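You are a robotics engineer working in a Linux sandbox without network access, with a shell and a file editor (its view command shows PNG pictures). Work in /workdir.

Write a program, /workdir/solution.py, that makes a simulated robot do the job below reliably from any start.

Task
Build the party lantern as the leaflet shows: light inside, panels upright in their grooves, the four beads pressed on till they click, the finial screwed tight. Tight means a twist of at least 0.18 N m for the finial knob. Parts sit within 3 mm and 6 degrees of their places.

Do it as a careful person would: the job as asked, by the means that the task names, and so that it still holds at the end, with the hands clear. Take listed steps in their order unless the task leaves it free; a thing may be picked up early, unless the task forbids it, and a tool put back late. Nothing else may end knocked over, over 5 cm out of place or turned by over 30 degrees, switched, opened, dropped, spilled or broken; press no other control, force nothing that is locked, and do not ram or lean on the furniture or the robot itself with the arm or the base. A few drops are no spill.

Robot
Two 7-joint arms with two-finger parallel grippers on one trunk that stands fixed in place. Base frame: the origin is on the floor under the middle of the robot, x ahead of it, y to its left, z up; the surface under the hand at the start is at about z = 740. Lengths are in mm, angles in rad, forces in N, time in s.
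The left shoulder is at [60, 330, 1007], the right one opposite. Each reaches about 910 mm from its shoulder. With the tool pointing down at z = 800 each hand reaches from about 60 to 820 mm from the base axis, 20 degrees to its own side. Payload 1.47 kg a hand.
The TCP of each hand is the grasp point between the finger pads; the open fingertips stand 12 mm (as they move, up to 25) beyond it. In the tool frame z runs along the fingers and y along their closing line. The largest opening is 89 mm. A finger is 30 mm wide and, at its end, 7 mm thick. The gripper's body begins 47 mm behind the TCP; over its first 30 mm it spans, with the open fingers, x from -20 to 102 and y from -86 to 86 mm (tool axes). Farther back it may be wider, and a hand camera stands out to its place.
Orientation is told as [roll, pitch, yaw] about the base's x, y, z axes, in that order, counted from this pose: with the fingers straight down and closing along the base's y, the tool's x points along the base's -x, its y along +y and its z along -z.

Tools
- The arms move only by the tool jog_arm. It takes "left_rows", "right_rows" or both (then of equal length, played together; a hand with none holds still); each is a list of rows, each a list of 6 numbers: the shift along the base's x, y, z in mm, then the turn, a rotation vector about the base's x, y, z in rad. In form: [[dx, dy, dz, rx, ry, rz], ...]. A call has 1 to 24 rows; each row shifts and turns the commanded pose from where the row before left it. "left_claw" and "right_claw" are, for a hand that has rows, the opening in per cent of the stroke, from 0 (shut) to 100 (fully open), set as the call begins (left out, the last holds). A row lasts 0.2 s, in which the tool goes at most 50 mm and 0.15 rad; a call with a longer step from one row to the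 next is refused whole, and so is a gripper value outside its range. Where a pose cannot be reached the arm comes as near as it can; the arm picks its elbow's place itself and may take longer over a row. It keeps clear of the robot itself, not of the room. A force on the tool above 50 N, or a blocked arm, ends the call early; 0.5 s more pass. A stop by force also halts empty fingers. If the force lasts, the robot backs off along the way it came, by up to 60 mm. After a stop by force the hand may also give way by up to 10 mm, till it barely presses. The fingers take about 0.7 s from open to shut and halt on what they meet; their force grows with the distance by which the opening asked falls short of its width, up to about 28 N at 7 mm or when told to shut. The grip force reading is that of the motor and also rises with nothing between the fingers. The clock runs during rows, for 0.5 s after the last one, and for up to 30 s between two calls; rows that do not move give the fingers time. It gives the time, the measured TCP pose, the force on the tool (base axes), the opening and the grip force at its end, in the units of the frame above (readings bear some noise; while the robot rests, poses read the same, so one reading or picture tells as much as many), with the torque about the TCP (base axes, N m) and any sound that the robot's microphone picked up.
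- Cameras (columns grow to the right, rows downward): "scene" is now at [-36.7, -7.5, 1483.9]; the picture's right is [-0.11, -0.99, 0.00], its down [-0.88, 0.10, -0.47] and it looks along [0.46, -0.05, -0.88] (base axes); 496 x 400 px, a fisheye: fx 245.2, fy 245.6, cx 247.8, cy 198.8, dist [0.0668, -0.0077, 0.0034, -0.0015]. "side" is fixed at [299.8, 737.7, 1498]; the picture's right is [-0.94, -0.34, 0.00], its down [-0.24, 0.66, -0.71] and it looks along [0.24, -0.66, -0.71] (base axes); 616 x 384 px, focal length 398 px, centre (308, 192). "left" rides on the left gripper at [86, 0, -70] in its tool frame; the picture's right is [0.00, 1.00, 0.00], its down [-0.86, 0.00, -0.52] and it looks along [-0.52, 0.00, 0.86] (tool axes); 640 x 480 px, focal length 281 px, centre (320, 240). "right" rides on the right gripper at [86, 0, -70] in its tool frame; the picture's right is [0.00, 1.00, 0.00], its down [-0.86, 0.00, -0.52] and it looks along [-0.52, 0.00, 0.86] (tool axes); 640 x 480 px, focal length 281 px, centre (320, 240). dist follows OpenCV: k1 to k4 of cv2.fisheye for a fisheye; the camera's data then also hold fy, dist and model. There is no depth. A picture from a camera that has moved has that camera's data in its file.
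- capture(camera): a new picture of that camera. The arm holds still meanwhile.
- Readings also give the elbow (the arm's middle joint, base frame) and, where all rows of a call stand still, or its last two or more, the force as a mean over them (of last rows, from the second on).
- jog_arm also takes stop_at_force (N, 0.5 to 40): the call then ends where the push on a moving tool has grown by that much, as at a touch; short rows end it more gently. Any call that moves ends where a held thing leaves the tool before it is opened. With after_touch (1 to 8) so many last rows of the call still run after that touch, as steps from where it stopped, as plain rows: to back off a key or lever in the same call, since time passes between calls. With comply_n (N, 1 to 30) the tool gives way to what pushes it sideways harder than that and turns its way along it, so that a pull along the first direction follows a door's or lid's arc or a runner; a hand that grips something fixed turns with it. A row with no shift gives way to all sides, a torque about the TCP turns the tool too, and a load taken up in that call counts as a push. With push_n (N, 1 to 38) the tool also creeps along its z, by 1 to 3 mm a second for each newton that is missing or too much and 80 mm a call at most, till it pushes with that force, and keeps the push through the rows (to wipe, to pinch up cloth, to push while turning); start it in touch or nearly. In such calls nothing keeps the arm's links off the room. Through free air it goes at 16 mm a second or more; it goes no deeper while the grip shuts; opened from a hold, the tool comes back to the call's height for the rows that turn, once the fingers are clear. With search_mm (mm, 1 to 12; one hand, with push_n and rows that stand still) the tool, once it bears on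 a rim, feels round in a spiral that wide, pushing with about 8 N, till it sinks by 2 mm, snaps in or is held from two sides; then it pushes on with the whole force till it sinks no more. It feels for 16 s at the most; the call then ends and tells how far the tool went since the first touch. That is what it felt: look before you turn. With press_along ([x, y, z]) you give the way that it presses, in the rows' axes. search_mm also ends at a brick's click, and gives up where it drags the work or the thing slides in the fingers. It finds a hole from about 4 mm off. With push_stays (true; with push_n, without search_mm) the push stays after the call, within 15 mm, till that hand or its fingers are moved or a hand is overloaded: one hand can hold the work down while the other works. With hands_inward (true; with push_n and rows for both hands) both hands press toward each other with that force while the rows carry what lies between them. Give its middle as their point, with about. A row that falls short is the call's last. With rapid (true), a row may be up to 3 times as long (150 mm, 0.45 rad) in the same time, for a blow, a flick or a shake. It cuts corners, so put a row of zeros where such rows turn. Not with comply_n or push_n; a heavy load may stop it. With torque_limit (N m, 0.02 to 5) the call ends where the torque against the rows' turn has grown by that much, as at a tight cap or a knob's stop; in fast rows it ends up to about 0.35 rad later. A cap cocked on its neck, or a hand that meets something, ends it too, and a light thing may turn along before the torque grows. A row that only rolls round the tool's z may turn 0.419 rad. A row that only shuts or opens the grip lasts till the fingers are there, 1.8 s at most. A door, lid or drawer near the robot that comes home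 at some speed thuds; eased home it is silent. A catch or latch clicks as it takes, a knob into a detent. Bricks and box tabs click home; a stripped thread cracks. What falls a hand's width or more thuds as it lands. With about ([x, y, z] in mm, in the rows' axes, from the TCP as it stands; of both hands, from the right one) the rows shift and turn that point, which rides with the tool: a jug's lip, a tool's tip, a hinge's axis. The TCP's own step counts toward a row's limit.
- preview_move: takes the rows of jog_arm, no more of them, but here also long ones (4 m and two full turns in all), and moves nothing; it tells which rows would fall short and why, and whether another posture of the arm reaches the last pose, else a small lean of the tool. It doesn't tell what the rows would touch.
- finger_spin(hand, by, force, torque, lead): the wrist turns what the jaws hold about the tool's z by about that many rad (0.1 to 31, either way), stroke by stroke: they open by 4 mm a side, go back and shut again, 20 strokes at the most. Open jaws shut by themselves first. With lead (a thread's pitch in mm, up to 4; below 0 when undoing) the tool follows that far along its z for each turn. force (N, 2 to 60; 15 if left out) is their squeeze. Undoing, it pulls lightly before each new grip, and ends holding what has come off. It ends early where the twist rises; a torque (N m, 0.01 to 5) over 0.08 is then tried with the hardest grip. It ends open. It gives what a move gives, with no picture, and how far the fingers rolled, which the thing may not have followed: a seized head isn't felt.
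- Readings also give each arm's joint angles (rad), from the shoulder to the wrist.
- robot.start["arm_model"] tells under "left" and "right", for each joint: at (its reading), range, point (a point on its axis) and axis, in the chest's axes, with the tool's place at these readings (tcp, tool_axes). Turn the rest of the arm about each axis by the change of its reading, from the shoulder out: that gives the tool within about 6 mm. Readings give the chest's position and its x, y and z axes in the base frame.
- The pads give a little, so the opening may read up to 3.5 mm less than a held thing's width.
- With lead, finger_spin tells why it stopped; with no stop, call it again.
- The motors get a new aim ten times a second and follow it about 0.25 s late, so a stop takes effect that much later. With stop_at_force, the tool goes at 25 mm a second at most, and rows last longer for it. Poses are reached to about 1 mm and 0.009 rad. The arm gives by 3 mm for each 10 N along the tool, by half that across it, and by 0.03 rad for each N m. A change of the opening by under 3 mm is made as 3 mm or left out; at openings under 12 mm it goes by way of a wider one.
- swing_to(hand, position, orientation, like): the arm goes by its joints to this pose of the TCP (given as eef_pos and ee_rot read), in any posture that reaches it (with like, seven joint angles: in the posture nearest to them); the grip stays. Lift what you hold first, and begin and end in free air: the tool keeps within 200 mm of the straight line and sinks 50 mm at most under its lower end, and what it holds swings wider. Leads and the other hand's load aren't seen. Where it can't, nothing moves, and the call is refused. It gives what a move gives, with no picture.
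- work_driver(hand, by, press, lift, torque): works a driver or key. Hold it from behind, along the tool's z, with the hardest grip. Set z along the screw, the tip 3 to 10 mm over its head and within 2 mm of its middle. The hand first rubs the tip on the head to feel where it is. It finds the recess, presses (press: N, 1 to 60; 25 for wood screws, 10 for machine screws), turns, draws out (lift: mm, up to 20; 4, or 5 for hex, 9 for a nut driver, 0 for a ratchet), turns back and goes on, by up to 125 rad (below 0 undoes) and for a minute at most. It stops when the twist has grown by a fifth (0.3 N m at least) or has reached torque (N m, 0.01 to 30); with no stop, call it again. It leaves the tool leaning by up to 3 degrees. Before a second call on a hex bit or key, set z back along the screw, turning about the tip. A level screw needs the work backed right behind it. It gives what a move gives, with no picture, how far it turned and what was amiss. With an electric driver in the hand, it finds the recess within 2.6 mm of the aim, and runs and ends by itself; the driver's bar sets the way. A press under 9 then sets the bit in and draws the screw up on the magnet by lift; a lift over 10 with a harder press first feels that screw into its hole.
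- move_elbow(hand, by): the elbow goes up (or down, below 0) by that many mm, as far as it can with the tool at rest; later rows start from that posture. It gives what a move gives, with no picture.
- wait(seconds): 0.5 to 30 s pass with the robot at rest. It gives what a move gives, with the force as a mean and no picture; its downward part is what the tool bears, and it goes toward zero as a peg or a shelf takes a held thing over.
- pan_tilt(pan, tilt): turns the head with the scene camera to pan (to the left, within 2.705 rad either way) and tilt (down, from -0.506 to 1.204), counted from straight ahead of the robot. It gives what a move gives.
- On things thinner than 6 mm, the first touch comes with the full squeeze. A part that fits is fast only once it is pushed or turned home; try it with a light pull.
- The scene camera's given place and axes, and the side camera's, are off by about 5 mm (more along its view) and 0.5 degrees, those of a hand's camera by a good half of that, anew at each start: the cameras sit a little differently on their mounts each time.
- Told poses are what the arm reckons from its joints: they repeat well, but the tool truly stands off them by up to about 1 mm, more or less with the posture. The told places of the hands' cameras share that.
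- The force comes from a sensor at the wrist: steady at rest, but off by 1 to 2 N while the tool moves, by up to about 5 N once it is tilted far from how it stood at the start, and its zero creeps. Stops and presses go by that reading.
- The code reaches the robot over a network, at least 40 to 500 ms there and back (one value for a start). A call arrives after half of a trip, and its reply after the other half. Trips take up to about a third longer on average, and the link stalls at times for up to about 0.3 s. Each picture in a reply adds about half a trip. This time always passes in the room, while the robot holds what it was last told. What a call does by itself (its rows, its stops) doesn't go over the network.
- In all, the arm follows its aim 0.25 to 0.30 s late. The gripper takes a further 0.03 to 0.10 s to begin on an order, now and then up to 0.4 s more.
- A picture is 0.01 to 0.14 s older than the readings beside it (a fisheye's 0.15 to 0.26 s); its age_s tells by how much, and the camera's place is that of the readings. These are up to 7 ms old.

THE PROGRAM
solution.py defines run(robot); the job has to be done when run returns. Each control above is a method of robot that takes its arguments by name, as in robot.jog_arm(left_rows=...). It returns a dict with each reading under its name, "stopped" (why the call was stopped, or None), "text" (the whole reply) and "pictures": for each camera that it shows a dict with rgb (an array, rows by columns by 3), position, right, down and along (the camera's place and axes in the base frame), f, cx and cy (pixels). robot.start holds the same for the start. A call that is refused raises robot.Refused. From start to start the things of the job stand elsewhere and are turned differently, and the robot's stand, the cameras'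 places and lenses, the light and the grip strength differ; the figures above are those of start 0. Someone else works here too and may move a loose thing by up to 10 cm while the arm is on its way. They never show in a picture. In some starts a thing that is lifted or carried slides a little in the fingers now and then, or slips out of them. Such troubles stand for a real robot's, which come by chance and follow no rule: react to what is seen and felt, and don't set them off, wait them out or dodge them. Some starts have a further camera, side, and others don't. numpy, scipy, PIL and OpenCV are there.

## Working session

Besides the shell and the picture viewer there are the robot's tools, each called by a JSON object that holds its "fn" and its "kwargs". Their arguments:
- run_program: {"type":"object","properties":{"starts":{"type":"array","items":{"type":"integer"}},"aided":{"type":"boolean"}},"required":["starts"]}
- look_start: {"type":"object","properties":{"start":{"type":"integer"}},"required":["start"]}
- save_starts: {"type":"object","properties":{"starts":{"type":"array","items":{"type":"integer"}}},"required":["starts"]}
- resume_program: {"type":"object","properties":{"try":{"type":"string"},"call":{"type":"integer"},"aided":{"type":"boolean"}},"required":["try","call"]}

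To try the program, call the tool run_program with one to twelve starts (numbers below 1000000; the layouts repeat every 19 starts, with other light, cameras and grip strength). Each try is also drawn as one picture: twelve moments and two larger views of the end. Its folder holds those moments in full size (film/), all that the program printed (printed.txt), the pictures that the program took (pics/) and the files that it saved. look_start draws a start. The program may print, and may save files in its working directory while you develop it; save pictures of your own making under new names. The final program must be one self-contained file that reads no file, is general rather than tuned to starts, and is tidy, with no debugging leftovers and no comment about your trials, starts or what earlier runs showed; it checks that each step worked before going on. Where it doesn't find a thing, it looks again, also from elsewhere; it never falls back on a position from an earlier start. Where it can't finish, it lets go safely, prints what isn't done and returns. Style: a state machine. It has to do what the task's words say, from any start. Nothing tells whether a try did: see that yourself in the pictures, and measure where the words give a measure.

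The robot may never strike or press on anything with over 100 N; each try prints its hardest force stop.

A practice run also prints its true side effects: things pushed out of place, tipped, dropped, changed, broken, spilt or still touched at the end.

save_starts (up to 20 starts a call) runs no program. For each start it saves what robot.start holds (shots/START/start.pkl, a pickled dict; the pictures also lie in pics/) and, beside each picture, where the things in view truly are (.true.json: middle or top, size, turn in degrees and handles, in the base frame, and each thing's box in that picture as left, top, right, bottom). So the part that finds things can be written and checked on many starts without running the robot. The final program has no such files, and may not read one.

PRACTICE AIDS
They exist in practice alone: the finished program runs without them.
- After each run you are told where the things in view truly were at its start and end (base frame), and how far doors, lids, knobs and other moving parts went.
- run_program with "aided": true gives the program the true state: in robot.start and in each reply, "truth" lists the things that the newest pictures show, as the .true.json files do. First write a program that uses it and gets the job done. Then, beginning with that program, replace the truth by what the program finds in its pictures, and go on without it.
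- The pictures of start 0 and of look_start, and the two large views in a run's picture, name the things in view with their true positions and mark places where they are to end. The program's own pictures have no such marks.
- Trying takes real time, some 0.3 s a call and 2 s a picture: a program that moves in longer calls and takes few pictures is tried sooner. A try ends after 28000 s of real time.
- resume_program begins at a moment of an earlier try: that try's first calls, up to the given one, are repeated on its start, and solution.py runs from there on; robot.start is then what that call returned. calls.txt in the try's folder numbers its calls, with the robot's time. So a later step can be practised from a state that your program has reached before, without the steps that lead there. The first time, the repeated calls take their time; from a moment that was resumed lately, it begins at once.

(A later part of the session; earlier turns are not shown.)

```bash
cd /workdir && sed -n 331,640p src/h_build.py
```

```text
        """Feels down around the part; under the edge of a fallen panel the fingers come in at a slant."""
        arm, plan, thing = self.arm, self.plan, self.thing
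        part, back = self.pick_pose(), plan.hold.back
        thing.failed.append((arm, plan.pick.part @ plan.hold.tool))
        arm.move([raised(part, plan.pick.lift) @ plan.hold.tool @ pose(-Z * back)])
        stopped = arm.lower(plan.pick.lift, 6)
        if back and not stopped:
            self.scene.track(thing, arm.look())
            part = self.pick_pose()
            arm.settle(np.eye(4), part @ plan.hold.tool @ pose(-Z * back), 1.0)
            stopped = arm.follow([arm.aim @ pose(Z * step) for step in np.arange(2, back + 1, 2)], stop_at_force=4)
        if stopped:
            if arm.tool[2, 3] > (part @ plan.hold.tool)[2, 3] + 2.5:
                raise Trouble(f"the fingers met something beside the {thing.kind.name}")
            arm.follow([raised(arm.tool, 0.5 if back else 1.5)])
        if self.scene.track(thing, arm.look()) < Scene.GLIMPSED or apart(self.pick_pose(), part) > 3.5:
            raise Trouble(f"the {thing.kind.name} is not between the fingers")
        return "grasp"

    def grasp(self):
        """Closes on the part and lifts it."""
        arm, plan, thing, part = self.arm, self.plan, self.thing, self.pick_pose()
        hover = raised(part, plan.pick.lift) @ plan.hold.tool
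        start, unloaded = arm.aim, arm.force
        arm.set_fingers(0)
        if not (self.holding() or plan.hold.back and arm.opening > self.width):     # lifting squares it
            raise Trouble(f"the fingers closed to {arm.opening:.0f} mm on the {thing.kind.name}")
        held = inverse(plan.hold.tool)
        held[[0, 2], 3] = (inverse(arm.tool) @ part)[[0, 2], 3]
        self.held = held
        self.scene.loose.remove(thing)
        if thing.kind is FINIAL and plan.seats and gap_between(part, self.goal())[0] < 10 and tilt_of(part) < 0.1:
            return "screw"          # it sits on its thread, and lifting it would lift the roofs
        for way, options in (([raised(arm.aim, 12), raised(arm.aim, 28)], {"stop_at_force": 12}), ([hover], {})):
            if arm.follow(way, **options) or unloaded[2] - arm.force[2] > 6.5:      # heavier than any part
                self.expect_held()
                arm.lower(arm.tool[2, 3] - start[2, 3], 25)
                self.let_go()
                raise Trouble(f"the {thing.kind.name} did not come free")
        thing.failed.clear()
        self.see_held(carried=False)
        return "carry"

    def carry(self):
        """Takes the part to just above where it is to go."""
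        for arm in self.arms:
            arm.clicked = False
        arm = self.plan.arm
        hover = raised(self.goal(), self.plan.put.lift) @ inverse(self.held)
        if self.plan.seats and arm.span(hover) > arm.SPAN + 4:
            return "take_back"
        self.travel(arm, arm.within_reach(raised(hover, 35 if self.thing.kind in LONG else 16)))
        if arm.follow([hover], stop_at_force=6):        # the part may have slid down on the way
            arm.follow([raised(arm.aim, 5)])
        return "line_up" if self.plan.seats else "find_slot" if self.thing.kind is PANEL else "set_down"

    def take_back(self):
        self.plan = self.plan._replace(put=self.plan.pick, seats=False)
        return "carry"

    def set_down(self):
        """Leaves the part on the mat, to be taken again with a better hold."""
        arm, put = self.arm, self.plan.put
        self.see_held()
        arm.move([raised(put.part, put.lift) @ inverse(self.held)])
        if arm.lower(put.lift, 4):
            arm.follow([raised(arm.tool, 1.0)])
        self.let_go()
        self.thing.pose = self.scene.at_rest(self.thing.kind, self.thing.pose, MAT)
        return "choose"

    def find_slot(self):
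        """Brings a panel that had fallen exactly over the slot of a rack."""
        arm, put = self.arm, self.plan.put
        for _ in range(2):
            picture = self.see_held()
            moved = self.scene.track_rack(put.part @ pose(PANEL.shape.middle), picture,
                                          [(PANEL.shape, picture.tool @ self.held)])
            put = put._replace(part=moved @ put.part)
            self.plan = self.plan._replace(put=put)
            arm.move([raised(put.part, put.lift) @ inverse(self.held)])
            arm.settle(self.held, raised(put.part, put.lift), 1.0)
        return "enter"

    # ---- states: placing

    def line_up(self):
        """Brings the held part exactly over its place, as the hand's camera sees both."""
        arm = self.arm
        for _ in range(3):
            if not self.sees_lantern(self.see_held()):
                self.tries, self.afterwards = self.tries + 1, "carry"
                return "relocate" if self.tries < self.TRIES else "take_back"
            wanted = raised(self.goal(), self.plan.put.lift)
            error = step_between(arm.tool @ self.held, wanted)
            note("error", error * [1, 1, 1, 1e3, 1e3, 1e3])  #dev
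            if np.abs(error[:2]).max() > 12 or np.abs(error[3:]).max() > 0.15:
                self.tries += 1
                return "carry" if self.tries < self.TRIES else "take_back"
            arm.settle(self.held, wanted, 1.0 if self.thing.kind in (*LONG, FINIAL) else 1.4)
            note("settled", step_between(arm.tool @ self.held, wanted) * [1, 1, 1, 1e3, 1e3, 1e3])  #dev
            if np.abs(error[:2]).max() < 2.5 and np.abs(error[3:]).max() < 0.025:
                break
        return "enter" if self.thing.kind is PANEL else "seat"

    def enter(self):
        """Tries a panel on its grooves or its slot with a light touch, since a hard one would swing it."""
        arm, last = self.arm, np.zeros(2)
        if self.plan.seats:     # low enough, whether it has slid or not
            low = RIMS[PANEL][0] - 7 - np.clip((self.held - inverse(self.plan.hold.tool))[2, 3], 0, 25)
            shifts = [(1.3, 0), (0, 0.9), (2.5, 0), (4, 0)]
        else:
            low, shifts = 8, [(0, 0.8), (0, 1.6), (0, 2.4)]
        for shift in [last, *(side * np.array(shift) for shift in shifts for side in (1, -1))]:
            if shift.any():
                above = raised(arm.aim, 4)
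                arm.follow([above, above, shifted(above, self.goal()[:3, :2] @ (shift - last))])
            for _ in range(2):
                stopped = arm.creep(self.short_by() - low, 3)
                note("crept", shift, self.short_by(), arm.force, arm.torque)  #dev
                self.expect_held()
                if not stopped:
                    return "seat" if self.plan.seats else "leave_in_rack"
            last = shift
        raise Trouble("the panel does not find its way in")

    def leave_in_rack(self):
        self.arm.creep(self.short_by() - 1, 3)
        self.let_go()
        return "choose"

    def seat(self):
        """Lowers the part till it is home, feeling for the way in where it stays on a rim."""
        arm, kind = self.arm, self.thing.kind
        home = 9.5 if kind in KNOBS else 8 if kind is PANEL else self.HOME      # nothing stops a panel that low
        for _ in range(8):
            depth = self.short_by()
            arm.lower(depth + 2.5, 6, [depth - rim for rim in RIMS[kind]])
            note("lowered", self.short_by(), arm.force)  #dev
            self.expect_held()
            if self.short_by() < home:
                return {BEAD: "click", FINIAL: "screw"}.get(kind, "release")
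            if self.short_by() > depth - 2:
                depth = self.short_by()
                if kind is not PANEL:
                    arm.press(10, 0.4, search_mm=3)
                    note("searched", self.short_by(), arm.force)  #dev
                if self.short_by() > max(depth - 2, home):
                    break
        if self.tries > 1 and self.short_by() < 20 and kind not in KNOBS:
            return "release"        # it may have slid in the fingers unseen; the check will tell
        raise Trouble(f"the {kind.name} stops {self.short_by():.0f} mm short of its place")

    def click(self):
        """Presses the bead on as hard as the fingers can hold it."""
        arm = self.arm
        if not self.clicked:
            arm.press(17, 1.6, comply_n=2)
            note("pressed", self.short_by(), arm.force, arm.clicked)  #dev
        if self.short_by() > 6 and not self.clicked:
            raise Trouble("the bead does not go onto its rod")
        self.let_go()
        return "check" if self.clicked else "press_home"

    def press_home(self):
        """Presses the bead on with the shut fingertips, harder each time, till it clicks."""
        def above():
            return self.goal()[:3, 3] + Z * (BEAD.shape.high[2] + 20)

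        self.tries += 2
        point = above()
        arm, hover = self.planner.tips_at(point)
        self.travel(arm, hover, 0)
        if not self.sees_lantern(arm.look()) or np.linalg.norm(above() - point) > 8:
            return "check"
        arm.settle(np.eye(4), shifted(hover, above() - point), 1.0)
        if arm.lower(24, 4, [12]):
            for force in (24, 31, 38):
                if not self.clicked:
                    arm.press(force, 1.6, comply_n=2)
                    note("pressed", force, arm.tool[2, 3] - hover[2, 3] + 20, arm.force, arm.clicked)  #dev
            for _ in range(5):
                if not self.clicked and 30 < np.linalg.norm(arm.force) < 46.5:
                    arm.jog([np.r_[-Z, 0, 0, 0], np.zeros(6), np.zeros(6)])
                    note("pressed more", arm.force, arm.clicked)  #dev
            arm.follow([raised(arm.aim, 20)])
        arm.rise(self.width + GAP)
        return "check"

    def screw(self):
        """Runs the finial down its thread till it bears."""
        arm, lowest = self.arm, (self.goal() @ inverse(self.held))[2, 3] - 1
        for _ in range(4):
            arm.spin(31, force=20, torque=0.08, lead=1.25)
            note("spun", self.short_by(), arm.force)  #dev
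            stopped = arm.stopped
            if arm.tool[2, 3] < lowest:
                arm.move([raised(arm.aim, lowest + 2 - arm.tool[2, 3])])
            if stopped:
                break
        return "tighten"

    def tighten(self):
        """Turns the finial with the hardest grip till the twist is reached, pressing so that the lantern stays put."""
        arm = self.arm
        for _ in range(4):
            if arm.twist < -1.8:
                arm.move(arm.sweep(arm.aim, arm.posed(arm.aim[:3, 3], -0.5), arm.twist))
            arm.set_fingers(0)
            self.expect_held()
            arm.jog([np.r_[0, 0, 0, -0.018 * Z]] * 24, torque_limit=self.TWIST, push_n=4, press_along=[0, 0, -1])
            self.tight = "torque" in str(arm.stopped)
            if self.tight:
                return "release"
            arm.set_fingers(self.width + GAP)
        self.tries += 3
        return "screw" if self.tries < self.TRIES else "give_up"

    def release(self):
        self.let_go()
        return "check"

    def check(self):
        """Looks whether the part sits in its place, from two sides if in doubt; else it is taken up again."""
        scene, thing, kind, placed = self.scene, self.thing, self.thing.kind, False
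        for look in (self.arm.look, lambda: self.look_again(self.goal()[:3, 3] + Z * kind.shape.high[2], 90)):
            picture = look()
            placed |= self.sees_lantern(picture)
            place = kind.nearest(scene.base @ self.step.place, thing.pose)
            fit = max((Fit(kind.shape, raised(place, height), [picture], [0.5, 0.5, 3, 0.01, 0.01, 0.02],
                           scene.bodies(thing)) for height in (0, *RIMS[kind])), key=lambda fit: fit.support)
            note("checked", inverse(place) @ fit.pose, fit.support, fit.count)  #dev
            seen = fit.support > (0.8 if not placed else 0.5 if kind is FINIAL else 0.66)
            if seen:
                thing.pose, thing.sure = fit.pose, True
            if (seen and self.in_place(fit.pose)) or (kind is BEAD and self.clicked):
                return "tick_off"
        self.tries += 1
        if self.tight and not thing.sure:
            return "tick_off"       # the twist has told that it is on
        if not placed and self.tries < self.TRIES:
            self.afterwards = "check"
            return "relocate"
        print(f"check: the {kind.name} is not in its place")
        return "choose"

    def tick_off(self):
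        """Goes on to the next step, once a bead has clicked and the finial is tight."""
        kind = self.thing.kind
        if kind is BEAD and not self.clicked:
            if self.tries < self.TRIES - 4:
                return "press_home"
            self.doubts.append("a bead has not clicked")
        if kind is FINIAL and not self.tight:
            return "choose"
        self.scene.loose.remove(self.thing)
        self.scene.add_to_lantern(self.todo.pop(0))
        self.tries, self.thing = 0, None
        return "choose"

    # ---- states: trouble and the end

    def recover(self):
        """Gets the hand clear, and goes on from what it finds between its fingers."""
        arm = self.arm
        if arm is None:
            return "choose"
        if self.held is not None:
            self.planner.working = arm = self.plan.arm
            if self.holding():
                over_place = apart(arm.tool @ self.held, self.goal()) < 20
                rise = self.plan.put.lift - self.short_by() if over_place else 30
                if not arm.follow([arm.within_reach(raised(arm.aim, max(rise, 5)))], stop_at_force=15):
                    return "carry" if self.tries < self.TRIES or not self.plan.seats else "take_back"
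            self.let_go()
            return "check" if self.left_at_place() else self.lose(self.thing)
        if self.thing in self.scene.loose and apart(self.thing.pose, self.scene.base) > 90:
            self.thing.sure = False
            arm.set_fingers(max(arm.opening, self.width + GAP))
        if self.plan and self.plan.hold.back:
            arm.follow([arm.aim @ pose(-Z * self.plan.hold.back)], stop_at_force=15)
        arm.move([arm.within_reach(raised(arm.aim, np.clip(1000 - arm.aim[2, 3], 5, 70)))])
        return "check" if self.left_at_place() else "choose"

    def give_up(self):
        """Sets down what is still held, right where it is."""
        if self.held is not None:
            self.planner.working = arm = self.plan.arm
            if self.holding():
                arm.lower(arm.tool[2, 3] - MAT, 4)
            self.let_go()
        return "finish"

    def finish(self):
        """Takes the hands away from the work."""
        for arm in self.arms:
            self.planner.park(arm)


def run(robot):
    Builder(robot).run()
```

```bash
cd /workdir && cat src/f_scene.py
```

```text
# ------------------------------------------------------------------ the scene

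Sighting = namedtuple("Sighting", "colour kind fit")


class Thing:
    """A loose part; it is sure once its height and tilt are known well enough to take it."""

    def __init__(self, kind, at, sure):
        self.kind, self.pose, self.sure = kind, at, sure
        self.failed = []        # the arms and tool poses with which it could not be taken

    @property
    def middle(self):
        return apply(self.pose, self.kind.shape.middle)


def grid(centre, radius, step=4.0):
    """Level points around a centre, at the mat's height."""
    offsets = np.mgrid[-radius:radius + 1:step, -radius:radius + 1:step].reshape(2, -1).T
    offsets = offsets[np.hypot(*offsets.T) <= radius]
    return np.c_[offsets + centre[:2], np.full(len(offsets), MAT)]


class Scene:
    """Where the lantern, the loose parts and the things around them are."""

    GLIMPSED, SEEN, FOUND = 0.3, 0.42, 0.5      # the support that hints at a known thing, confirms it, or a new one

    def __init__(self):
        self.base, self.mat = upright((500, 0, MAT)), None
        self.built, self.lantern = [], BASE.shape
        self.fixtures, self.loose = [], []

    def bodies(self, without=None):
        return ([(self.lantern, self.base), *self.fixtures]
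                + [(thing.kind.shape, thing.pose) for thing in self.loose if thing is not without])

    def missing(self, kind):
        return kind.count > sum(item.kind is kind for item in self.built + self.loose)

    def add_to_lantern(self, step):
        self.built.append(step)
        self.lantern = joined([(BASE.shape, np.eye(4))] + [(kind.shape, place) for kind, place in self.built])

    # ---- the ground

    def beyond_mat(self, points):
        """How far the points lie outside the mat's outline; below 0 inside."""
        if self.mat is None:
            return np.full(len(points), -np.inf)
        over = np.abs(apply(inverse(self.mat), points)[:, :2] - MAT_MIDDLE) - MAT_HALF + MAT_CORNER
        return np.linalg.norm(np.maximum(over, 0), axis=1) + np.minimum(over.max(1), 0) - MAT_CORNER

    def ground(self, points, margin=0.0):
        """The heights of the base's plate, the mat or the table under the points."""
        on_plate = np.abs(apply(inverse(self.base), points)[:, :2]).max(1) < BASE.shape.high[0] + margin
        return np.where(on_plate, MAT + PLATE, np.where(self.beyond_mat(points) < margin, MAT, TABLE))

    def headroom(self, shape, at, margin=0.0):
        points = apply(at, shape.wire)
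        return float((points[:, 2] - self.ground(points, margin)).min())

    def deck(self):
        """The height above the mat at which a part that falls on the lantern is caught."""
        return [PLATE, *(DECKS[kind] for kind, _ in self.built if kind in DECKS)][-1]

    def spots(self, centre, radius):
        """Points around a centre: on the lantern, and on the ground from the table's front edge to the leaflet."""
        spots = grid(centre, radius)
        near = np.linalg.norm(spots - self.base[:3, 3], axis=1) < 95
        on_top = spots[near & (self.deck() > PLATE)] + Z * self.deck()
        spots[:, 2] = self.ground(spots)
        in_front = MAT_MIDDLE[0] - MAT_HALF[0] - apply(inverse(self.mat), spots)[:, 0]
        good = (self.beyond_mat(spots) < 220) & (in_front < 60)
        for shape, at in self.fixtures:
            if shape is LEAFLET.shape:
                depth, across, _ = apply(inverse(at), spots).T
                good &= (depth < shape.low[0]) | (np.abs(across) > shape.high[1])
        return np.vstack([spots[good], on_top])

    def levels(self, point):
        """The heights that the ground may have under a point; near an edge there are two."""
        if point[2] > MAT + FRAME_FOOT:
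            return {MAT + self.deck()}
        return {float(self.ground(point[None], margin)[0]) for margin in (-12, 12)}

    @staticmethod
    def at_rest(kind, at, level):
        """The nearest pose in which the part stands or lies on level ground."""
        middle, ups = apply(at, kind.shape.middle), []
        for rest, _ in kind.rests:
            for twin in kind.twins(at) if kind.period else [kind.twins(at)[0]]:
                ups.append((rotation_onto(twin[:3, :3] @ rest[2, :3], Z), twin))
        lean, twin = min(ups, key=lambda item: np.linalg.norm(item[0]))
        at = pose(middle, turn(lean) @ twin[:3, :3]) @ pose(-kind.shape.middle)
        return raised(at, level - kind.shape.bottom(at))

    def stands_on_mat(self, kind, at):
        return (tilt_of(at) < 0.01 and abs(at[2, 3] - MAT) < 1.5
                and self.beyond_mat(apply(at, kind.shape.corners)).max() < 0)

    def has_room(self, shape, at):
        """Whether no known body takes up this place."""
        inner = apply(at, [centre for centre, _ in shape.balls])
        return all(clearance(shape, at, other, there, 1) > -3 and other.distance(apply(inverse(there), inner), 1) > 0
                   for other, there in self.bodies() if other not in (*HOLDERS.values(), LEAFLET.shape))

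    # ---- finding and following things

    def fit_resting(self, kind, guess, pictures, others):
        """Fits a loose part, level on the ground unless the pictures speak against that."""
        free = Fit(kind.shape, guess, pictures, [5, 5, 4, 0.2, 0.2, 0.2], others)
        if 0.3 < free.support < 0.75:
            free = Fit(kind.shape, free.pose, pictures, [5, 5, 4, 0.2, 0.2, 0.2], others)
        rack = self.rack_of(free.pose) if kind is PANEL else None
        if rack is not None:        # its slot holds it upright
            across = rack[:3, 1] * np.sign(rack[:3, 1] @ free.pose[:3, 1])
            plumb = kind.shape.nudged(free.pose, np.r_[0, 0, 0, rotation_onto(free.pose[:3, 1], across)])
            free = Fit(kind.shape, plumb, pictures, [5, 3, 4, 0.001, 0.2, 0.01], others, rack[:3, :3])
        if kind is PANEL and tilt_of(free.pose) > 0.1:
            return free
        spread = [4, 4, 0.3, 0.002, 0.002, 0.2]
        rests = [(Fit(kind.shape, self.at_rest(kind, at, level), pictures, spread, others), level)
                 for at in (guess, free.pose) for level in self.levels(apply(at, kind.shape.middle))]
        flat, level = max(rests, key=lambda item: item[0].support)
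        free.support -= 0.06 + 0.1 * max(0.0, -0.7 - self.headroom(kind.shape, free.pose, -6))
        if flat.support < free.support:
            return free
        flat.pose = self.at_rest(kind, flat.pose, level)
        return flat

    @staticmethod
    def fit_askew(kind, guess, pictures, others):
        """The best pose near a level guess for a part that rests on other things, and may lean any way."""
        leans = [np.zeros(3), *(0.25 * heading(k * FULL / 6) for k in range(6))]
        guesses = [kind.shape.nudged(guess, np.r_[0, 0, height, lean]) for lean in leans for height in (-8, 8, 24)]
        fits = [Fit(kind.shape, at, pictures, [10, 10, 10, 0.2, 0.2, 0.2], others, reaches=(16, 12, 8, 5, 3, 2))
                for at in guesses]
        return max(fits, key=lambda fit: fit.support).pose

    def identify(self, kind, guess, pictures, others, evidence):
        """The best fit near a guess, with how well the colours agree with it and its kind."""
        if kind not in KNOBS:
            fits = [self.fit_resting(kind, guess, pictures, others)]
            if kind is LIGHT and tilt_of(guess) > 1:
                flipped = fits[0].pose @ kind.flip
                standing = upright((fits[0].pose + flipped)[:3, 3] / 2 - Z * kind.flip[2, 3] / 2)
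                fits += [self.fit_resting(kind, at, pictures, others) for at in (flipped, standing)]
            found = [Sighting(evidence.score(kind, fit.pose), kind, fit) for fit in fits]
        else:
            middle = apply(guess, kind.shape.middle)
            patches = Patches(evidence, middle)
            guesses = [(knob, patches.centred(knob.shape, at)) for knob in KNOBS for at in knob.ways_to_lie(middle)]
            guesses.sort(key=lambda item: -patches.compare(item[0].shape, item[1])[0])
            fits = [(knob, self.fit_resting(knob, at, pictures, others)) for knob, at in [(kind, guess), *guesses[:4]]]
            found = [Sighting(patches.compare(knob.shape, fit.pose)[0], knob, fit) for knob, fit in fits]
        return max(found, key=lambda seen: seen.colour + seen.fit.support)

    def stray_panels(self, pictures, spots, thing):
        """Rough poses of the panels over the spots whose blossoms show, but for the thing's known fellows."""
        known = ([apply(self.base @ place, kind.shape.middle) for kind, place in self.built if kind is PANEL]
                 + [other.middle for other in self.loose if other.kind is PANEL and other is not thing])
        seen = [(at, apply(at, PANEL.shape.middle)) for picture in pictures for at in blossom_poses(picture)]
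        return [at for at, middle in seen if TABLE - 15 < middle[2] < MAT + ROD_TOP + 30
                and np.linalg.norm((spots - middle)[:, :2], axis=1).min(initial=np.inf) < 25
                and all(np.linalg.norm(middle - other) > 18 for other in known)]

    def sightings(self, kind, pictures, spots, thing=None):
        """Parts of the kind on the spots, and where the thing was last, the surest first."""
        others = self.bodies(thing)
        evidence = Evidence(pictures, others)
        guesses = self.stray_panels(pictures, spots, thing) if kind is PANEL else []
        if not guesses and not (kind is PANEL and thing):
            guesses = evidence.search(kind, spots, 0.35, 2 if thing else kind.count + 4)
        guesses += [thing.pose] if thing else []
        found = [self.identify(kind, guess, pictures, others, evidence) for guess in guesses]
        if kind in BROAD and self.built and all(seen.fit.support < 0.7 for seen in found):
            found += [self.identify(kind, self.fit_askew(kind, guess, pictures, others), pictures, others, evidence)
                      for guess in guesses[:3]]
        for g, s in zip(guesses * 2, found): note("candidate", s.kind.name, g, s.fit.pose, s.fit.support, s.fit.count, s.colour)  #dev
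        return sorted((seen for seen in found if seen.fit.support > self.SEEN and seen.colour > 0.35
                       and seen.fit.count > 20), key=lambda seen: -seen.fit.support - 0.5 * seen.colour)

    def find(self, kinds, pictures, spots):
        """Adds missing parts that the pictures show."""
        for sought in kinds:
            for _, kind, fit in self.sightings(sought, pictures, spots) if self.missing(sought) else ():
                if fit.support > self.FOUND and self.missing(kind) and self.has_room(kind.shape, fit.pose):
                    sure = fit.support > 0.65 and self.stands_on_mat(kind, fit.pose)
                    self.loose.append(Thing(kind, fit.pose, sure))
                    note("found", kind.name, fit.pose, fit.support)  #dev

    def find_lantern(self, pictures, radius, held=()):
        """Seeks the lantern around its last place by the widest part on its top."""
        kind, place = [(BASE, np.eye(4)), *(step for step in self.built if step.kind in (FRAME, LARGE_ROOF))][-1]
        others, spots = [*self.bodies()[1:], *held], grid(self.base[:3, 3], radius) + place[:3, 3]
        fits = [Fit(self.lantern, BASE.nearest(at @ inverse(place), self.base), pictures,
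                    [8, 8, 4, 0.01, 0.01, 0.1], others, reaches=(12, 8, 5, 3, 2))
                for at in Evidence(pictures, others).search(kind, spots, 0.2, 4)]
        note("find lantern", *[item for fit in fits for item in (fit.pose, fit.support)])  #dev
        best = max(fits, key=lambda fit: fit.support, default=None)
        if best is None or best.support < self.FOUND:
            return False
        self.base = upright((*best.pose[:2, 3], MAT), yaw_of(best.pose))
        return True

    def find_store(self, pictures):
        """Finds the rows of posts and panels, which also tell where the mat lies."""
        others = self.bodies()
        spots = grid(self.base[:3, 3], 420, 6.0)
        fits = [Fit(STORE.shape, guess, pictures, [6, 6, 0.5, 0.002, 0.002, 0.04], others)
                for guess in Evidence(pictures, others).search(STORE, spots, most=3)]
        note("store", *[item for fit in fits for item in (fit.pose, fit.support)])  #dev
        best = max(fits, key=lambda fit: fit.support, default=None)
        if best is None or best.support < 0.35:
            return False
        self.mat = upright((*best.pose[:2, 3], MAT), yaw_of(best.pose))
        self.fixtures += [(HOLDERS[kind], self.mat @ place) for kind, place in STORED]
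        self.loose += [Thing(kind, self.mat @ place, True) for kind, place in STORED]
        return True

    def find_leaflet(self, pictures):
        spots = grid(self.base[:3, 3], 480, 8.0) + Z * (TABLE - MAT)
        for at in Evidence(pictures, self.bodies()).search(LEAFLET, spots, 0.55, 1):
            self.fixtures.append((LEAFLET.shape, at))
            note("leaflet", at)  #dev

    def track(self, thing, picture):
        """Follows a loose part into a new picture; gives the support for it being still about there."""
        propped = thing.kind is PANEL and tilt_of(thing.pose) > 0.15
        fit = Fit(thing.kind.shape, thing.pose, [picture], [3, 3, 2 if propped else 0.4, 0.001, 0.001, 0.1],
                  self.bodies(thing))
        note("track", thing.kind.name, fit.pose, fit.support, fit.count, "moved", apart(fit.pose, thing.pose))  #dev
        if fit.support > self.SEEN:
            thing.pose = fit.pose if propped else raised(fit.pose, thing.pose[2, 3] - fit.pose[2, 3])
        return fit.support

    def fit_held(self, kind, held, picture, carried):
        """Fits a part in the fingers; once carried it may have slid there, and a long one may have swung."""
        tool, others, long = picture.tool, self.bodies(), kind in LONG

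        def fitted(guess, swing):
            spread = [1, 0.4, 1, 0.004, swing if long else 1e-4, 0.004]
            return Fit(kind.shape, guess, [picture], spread, others, tool[:3, :3], (5, 4, 3, 2))

        still = fitted(tool @ held, 0.005)
        note("held", inverse(tool) @ still.pose, still.support, still.level_support, still.count)  #dev
        if not carried or still.support + still.level_support > 1.45:
            return still
        slips = np.mgrid[-3:3.1, -10:40, -0.48:0.49:0.015] if long else np.mgrid[-1:1.1, -4:13, 0:1]
        slips = slips.reshape(3, -1).T      # across, down and swing
        pivot = tool @ pose(Z * (tip_reach(picture.opening) - 10))
        poses = np.tile(pivot, (len(slips), 1, 1))
        poses[:, :3, :3] = tool[:3, :3] @ Rotation.from_rotvec(slips[:, 2:] * Y).as_matrix()
        poses[:, :3, 3] += slips[:, :2] @ (unit(np.cross(tool[:3, 1], Z)), -Z)
        poses = poses @ inverse(pivot) @ tool @ held
        scores = level_scores(picture, kind.shape, still.pose, [*others, *picture.hand()], poses)
        upward = 0.04 * np.maximum(-slips[:, 1], 0)
        scores -= np.abs(slips) @ (0.02, 0.003, 0.25) + upward
        fits = [(0.0, still)]
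        for straight in [True] * 3 + [False] * 12 * long:
            index = np.where(straight & (np.abs(slips[:, 2]) > 1e-6), -2, scores).argmax()
            doubt = upward[index] + (0.12 if straight else 0.22)
            fits.append((doubt, fitted(poses[index], 0.005 if straight else 0.02)))
            scores[(np.abs(slips - slips[index]) < (4, 2.5, 0.03)).all(1)] = -1
        best = max(fits, key=lambda item: item[1].support + item[1].level_support - item[0])[1]
        if best is not still: note("slid", inverse(tool) @ best.pose, best.support, best.level_support, best.count)  #dev
        return best

    def racks(self):
        return [at for shape, at in self.fixtures if shape is HOLDERS[PANEL]]

    def rack_of(self, at):
        """The rack in whose slot a panel in this pose stands, or None."""
        middle = at @ pose(PANEL.shape.middle)
        return next((rack for rack in self.racks() if apart(middle, rack) < 25
                     and abs(at[:3, 1] @ rack[:3, 1]) > 0.98 and PANEL.shape.bottom(at) < MAT + RACK_TOP - 4), None)

    def track_rack(self, near, picture, held):
        """Measures the rack that is nearest to a pose; gives the move from its old pose to the new one."""
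        rack = min(self.racks(), key=lambda at: apart(at, near))
        others = [body for body in self.bodies() if body[1] is not rack]
        fit = Fit(HOLDERS[PANEL], rack, [picture], [2, 2, 0.5, 0.002, 0.002, 0.02], [*others, *held], reaches=(4, 3, 2))
        note("rack", rack, fit.pose, fit.support, fit.count)  #dev
        if fit.support < self.SEEN:
            return np.eye(4)
        moved = upright((*fit.pose[:2, 3], MAT), yaw_of(fit.pose)) @ inverse(rack)
        rack[:] = moved @ rack
        return moved

    def track_lantern(self, pictures, held=()):
        guess = upright((*self.base[:2, 3], MAT), yaw_of(self.base))
        fit = Fit(self.lantern, guess, pictures, [2, 2, 0.6, 0.002, 0.002, 0.02], [*self.bodies()[1:], *held],
                  reaches=(6, 4, 3, 2))
        note("lantern", fit.pose, fit.support, fit.count)  #dev
        if fit.support > self.SEEN:
            self.base = fit.pose
        return fit.support > self.SEEN


class Obstacles:
    """Bodies to keep clear of."""

    def __init__(self, bodies):
        self.bodies = bodies
        corners = [apply(at, shape.corners) for shape, at in bodies]
        self.lows, self.highs = np.array([c.min(0) for c in corners]), np.array([c.max(0) for c in corners])

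    def room(self, bodies, limit):
        """How near the bodies come to any obstacle, up to limit."""
        least = limit
        for shape, at in bodies:
            corners = apply(at, shape.corners)
            near = ((self.lows < corners.max(0) + limit) & (self.highs > corners.min(0) - limit)).all(1)
            for index in np.flatnonzero(near):
                least = min(least, clearance(shape, at, *self.bodies[index], limit))
        return least
```

```bash
cd /workdir && cat t38.py | head -40; cat src/z_dev.py; cat lib.py | head -80
```

```text
import glob,re,numpy as np
for f in sorted(glob.glob('runs/0[12][0-9]*/log.txt')):
    if f<'runs/014': continue
    last={}; no=0; st=''
    for l in open(f):
        if l.startswith('=='): st=l.split()[1]+' '+' '.join(l.split()[10:-3])
        if l.startswith('     plan') and l.rstrip().endswith(' no'): no+=1
        if 'REFUSED' in l: print(f[5:16],l[:200].strip())
        m=re.search(r'-> t[\d.]+ (\[.*?\]) (\[.*?\]).* j7 ([-0-9.,]*)',l)
        if m and re.search('_rows|hand=',l):
            h='left' if re.search('left_rows|hand=left',l) else 'right'; j=np.array(m[3].split(','),float); p=last.get(h,j)
            if (j[5]<0)!=(p[5]<0): print(f[5:16],l.split()[:2],st,h,m[2],p,'->',j)
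            last[h]=j
    if no>3: print(f[5:16],'no x',no)


# ---- development only
import pickle as _pk, time as _tm, io as _io, os as _os, base64 as _b64, traceback as _tb
_LOG = open('log.txt', 'w', buffering=1)
_KINDS = {k.name: k for k in (BASE, LIGHT, POST, PANEL, FRAME, BEAD, LARGE_ROOF, SMALL_ROOF, FINIAL, STORE, LEAFLET)}
_SHAPES = {'s:' + n: k.shape for n, k in _KINDS.items()}
_SHAPES.update({'h:' + k.name: s for k, s in HOLDERS.items()})
def _fmt(a):
    if isinstance(a, np.ndarray) and a.shape == (4, 4):
        ax = a[:3, :3] @ DOWN if a[2, 2] < -0.3 else a[:3, :3]
        return '(%.1f,%.1f,%.1f y%.1f t%.1f)' % (*a[:3, 3], math.degrees(yaw_of(ax)), math.degrees(tilt_of(ax)))
    if isinstance(a, np.ndarray): return '[' + ' '.join('%.3g' % v if abs(v) < 1 else '%.1f' % v for v in a.round(3)) + ']'
    if isinstance(a, (float, np.floating)): return '%.2f' % a
    return str(a)
def note(*a): print('    ', *map(_fmt, a), file=_LOG)
class _P(_pk.Pickler):
    def persistent_id(s, o):
        if isinstance(o, Kind): return 'k:' + o.name
        if isinstance(o, _Robot): return 'robot'
        if isinstance(o, Shape):
            for n, x in _SHAPES.items():
                if x is o: return n
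            return 'lantern'
        if isinstance(o, Picture): return 'none'
        if isinstance(o, type) and globals().get(o.__name__) is o and o is not Counter: return 'c:' + o.__name__
class _U(_pk.Unpickler):
    def persistent_load(s, i): return globals()[i[2:]] if i[:2] == 'c:' else _KINDS[i[2:]] if i[:2] == 'k:' else s.robot if i == 'robot' else _SHAPES.get(i)
_STATES = {}
def mark(b):
    r = b.robot
    print('==', b.state, 'call', r.n, 'clock %.0f' % r.clock, 'real %.0f' % (_tm.time() - r.t0), 'cpu %.0f' % _tm.process_time(), b.todo[0].kind.name if b.todo else '', len(b.todo), 'tries', b.tries, file=_LOG)
    f = _io.BytesIO(); _P(f).dump(b); _STATES[(r.n, b.state)] = f.getvalue(); _pk.dump(_STATES, open('states.pkl', 'wb'))
    if STOP(b): raise SystemExit
class _Robot:
    def __init__(s, r, n=0): s.r, s.start, s.Refused, s.n, s.clock, s.t0, s.keys, s.seen = r, r.start, r.Refused, n, 0, _tm.time(), set(r.start), {}
    def __getattr__(s, name):
        def call(**k):
            s.n += 1
            args = {a: (_fmt(np.sum(v, 0)) + 'x%d' % len(v) if a.endswith('rows') else _fmt(v)) for a, v in k.items()}
            line = '%d %s %s' % (s.n, name, ' '.join('%s=%s' % kv for kv in args.items()))
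            try: r = getattr(s.r, name)(**k)
            except Exception as e:
                print(line, 'REFUSED', e, file=_LOG); raise
            h = 'left' if 'left_rows' in k or k.get('hand') == 'left' else 'right'
            if name == 'preview_move': line += ' -> ' + r['text'][:300].replace('\n', ' ')
            elif h + '_eef_pos' in r:
                s.clock = r['clock']
                line += ' -> t%.1f %s %s F%s T%s o%.1f j7 %s' % (s.clock, _fmt(np.array(r[h + '_eef_pos'])), _fmt(np.array(r[h + '_ee_rot'])), _fmt(np.array(r[h + '_wrist_force'])), _fmt(np.array(r[h + '_ft_torque'])), r[h + '_opening'], ','.join('%.2f' % v for v in r[h + '_joint angles']))
                if r.get('stopped'): line += ' STOP ' + r['stopped'][:70]
                extra = [l for l in r['text'].split('\n') if l.strip() and not l.startswith(('clock', 'left_', 'right_', 'chest', 'head pan', 'stopped'))]
                if extra: line += ' TEXT ' + ' / '.join(extra)[:500]
                new = {a: r[a] for a in r if a not in s.keys and a not in ('stopped', 'truth', 'text', 'pictures')}
                if new: line += ' KEYS ' + str(new)[:300]
            print(line, file=_LOG)
            if name == 'capture' and r.get('truth'):
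                T = r['truth']; T = T.get('things', T) if isinstance(T, dict) else T
                rows = ['%s %s y%.1f t%.1f' % (t['name'], t.get('centre'), t.get('yaw', 0), t.get('tilt', 0)) for t in T]
                fresh = [x for x in rows if x not in s.seen]; s.seen.update(dict.fromkeys(rows))
                if fresh: print('     TRUTH', ' | '.join(fresh), file=_LOG)
            return r
        return call
def run(robot):
    if RESUME:
        options = []
        for n, data in RESUME:
            r = _Robot(robot, n); u = _U(_io.BytesIO(_b64.b64decode(data))); u.robot = r; b = u.load()
            options.append((sum(np.linalg.norm(a.tool[:3, 3] - robot.start[a.side + '_eef_pos']) for a in b.arms), b))
        b = min(options, key=lambda o: o[0])[1]
        built, b.scene.built, b.scene.lantern = b.scene.built, [], BASE.shape
        for st in built: b.scene.add_to_lantern(st)
        PATCH(b)
    else: b = Builder(_Robot(robot))
    try: b.run()
    except SystemExit: print('stopped for development')
    except Exception:
        _tb.print_exc(file=_LOG); print(_tb.format_exc()[-700:])
"""development: loads the sources as one module"""
import glob as _g, pickle, json, time, sys
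for _f in sorted(_g.glob('/workdir/src/[a-y]_*.py')): exec(compile(open(_f).read(),_f,'exec'))
note=lambda *a:None
np.set_printoptions(suppress=True,linewidth=200,precision=2)
from mont import mont
def told_camera(p): 
    u,_,v=np.linalg.svd(np.c_[p['right'],p['down'],p['along']]); return pose(p['position'],u@v)
def told_tool(d,h): return pose(d[h+'_eef_pos'],Rotation.from_euler('xyz',d[h+'_ee_rot']).as_matrix()@DOWN)
def load_log(path):
    L=pickle.load(open(path,'rb')); out=[]; M={}
    for n,h,p,d in L: M.setdefault(h,[]).append(inverse(told_tool(d,h))@told_camera(p))
    M={h:pose(np.mean([m[:3,3] for m in ms],0),Rotation.from_matrix([m[:3,:3] for m in ms]).mean().as_matrix()) for h,ms in M.items()}
    for n,h,p,d in L:
        q=Picture(p,told_camera(p)@inverse(M[h]),M[h],d[h+'_opening']); q.name=n; q.side=h; q.d=d; out.append(q)
    return out
def truth(s):
    T={}
    for t in json.load(open(f'/workdir/shots/{s%19}/pics/000_scene.true.json'))['things']: T.setdefault(t['name'],[]).append(t)
    return T
def project(pic,pts): return pic.pixels(apply(inverse(pic.camera),np.atleast_2d(pts)))
def brief(p): return '(%.1f,%.1f,%.1f y%.1f t%.1f)'%(*p[:3,3],math.degrees(yaw_of(p)),math.degrees(tilt_of(p)))
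def draw(pic,items,scale=3,crop=None,gamma=0.7,size=None,text=None):
    """items: (shape,pose[,others])"""
    ms=[Match(pic,it[0],it[1],(list(it[2]) if len(it)>2 else [])+([] if it[0] is FINGER else pic.hand()),2) for it in items]
    if crop is None:
        u=np.vstack([project(pic,apply(it[1],it[0].corners)) for it in items]); lo=np.maximum(u.min(0)-15,0); hi=np.minimum(u.max(0)+15,pic.size)
        if (hi-lo).min()<5: lo,hi=np.zeros(2),pic.size
        crop=[int(lo[0]),int(lo[1]),int(hi[0]),int(hi[1])]
    im=pic.rgb[crop[1]:crop[3],crop[0]:crop[2]]
    if size: scale=size/max(im.shape[:2])
    im=cv2.resize((255*(im/255)**gamma).astype('u1'),None,fx=scale,fy=scale,interpolation=cv2.INTER_CUBIC)
    for m in ms:
        for f,n,o,w in zip(m.found,m.normals,m.off,m.weights):
            q=((f-o*n-crop[:2]+.5)*scale-.5)*8
            cv2.circle(im,(int(q[0]),int(q[1])),9 if scale>1.5 else 5,(0,255,255) if abs(o)<1 and w>.15 else (255,0,255),-1,cv2.LINE_AA,3)
    im=np.ascontiguousarray(im[::-1,::-1])
    if text: cv2.putText(im,text,(2,12),0,.45,(255,255,0),1)
    return im
import re as _re, io as _io
from PIL import Image as _Im
class Run:
    """a try's saved states and pictures"""
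    def __init__(s,name):
        s.dir=_g.glob(f'/workdir/runs/*{name}')[0]; s.S=pickle.load(open(s.dir+'/states.pkl','rb')); s.open={}; o={'left':88.7,'right':88.7}
        for l in open(s.dir+'/log.txt'):
            m=_re.match(r'(\d+) (?:jog_arm |finger_spin hand=)(left|right).* o([\d.]+) j7',l)
            if m: o[m[2]]=float(m[3])
            m=_re.match(r'(\d+) capture camera=(left|right)',l)
            if m: s.open[int(m[1])]=(m[2],o[m[2]])
    def state(s,n,name=None):
        k=[k for k in s.S if k[0]<=n and (name is None or k[1]==name)][-1]
        K={k.name:k for k in (BASE,LIGHT,POST,PANEL,FRAME,BEAD,LARGE_ROOF,SMALL_ROOF,FINIAL,STORE,LEAFLET)}
        SH={'s:'+n:k.shape for n,k in K.items()}; SH.update({'h:'+k.name:v for k,v in HOLDERS.items()})
        class U(pickle.Unpickler):
            def persistent_load(u,i): return globals()[i[2:]] if i[:2]=='c:' else K[i[2:]] if i[:2]=='k:' else SH.get(i)
        b=U(_io.BytesIO(s.S[k])).load(); built,b.scene.built,b.scene.lantern=b.scene.built,[],BASE.shape
        b.scene.built=built[:-1]
        for a in b.arms: a.__dict__.setdefault('wound',False); a.__dict__.setdefault('offset',np.zeros(3))
        if built: b.scene.add_to_lantern(built[-1])
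        return b
    def pic(s,n,b=None,raw=False):
        side,op=s.open[n]; b=b or s.state(10**6); arm=[a for a in b.arms if a.side==side][0]
        f=sorted((f for f in _g.glob(f'{s.dir}/pics/*.png') if '/000_' not in f),key=lambda f:int(f.split('/')[-1].split('_')[0]))[list(s.open).index(n)-len(s.open)]; assert side in f; shot=json.load(open(f[:-3]+'json')); shot['rgb']=np.array(_Im.open(f).convert('RGB'))
        arm.opening=op; p=arm.picture(shot); p.side=side; p.n=n
        if s.dir.split('/')[-1]<'012' and not raw: p.mount=s.mount(side)
        return p
    def mount(s,side):
        """old runs: measured anew"""
        import os
        f=f'{s.dir}/mount_{side}.npy'
        if not os.path.exists(f):
            ns=[n for n in s.open if s.open[n][0]==side][:3]; ps=[s.pic(n,raw=True) for n in ns]
            for p in ps: p.mount=MOUNT
            calibrate(ps,s.state(30).scene.base); np.save(f,ps[0].mount)
        return np.load(f)
    def pics(s,a,b):
        st=s.state(10**6); return [s.pic(n,st) for n in s.open if a<=n<=b]
```

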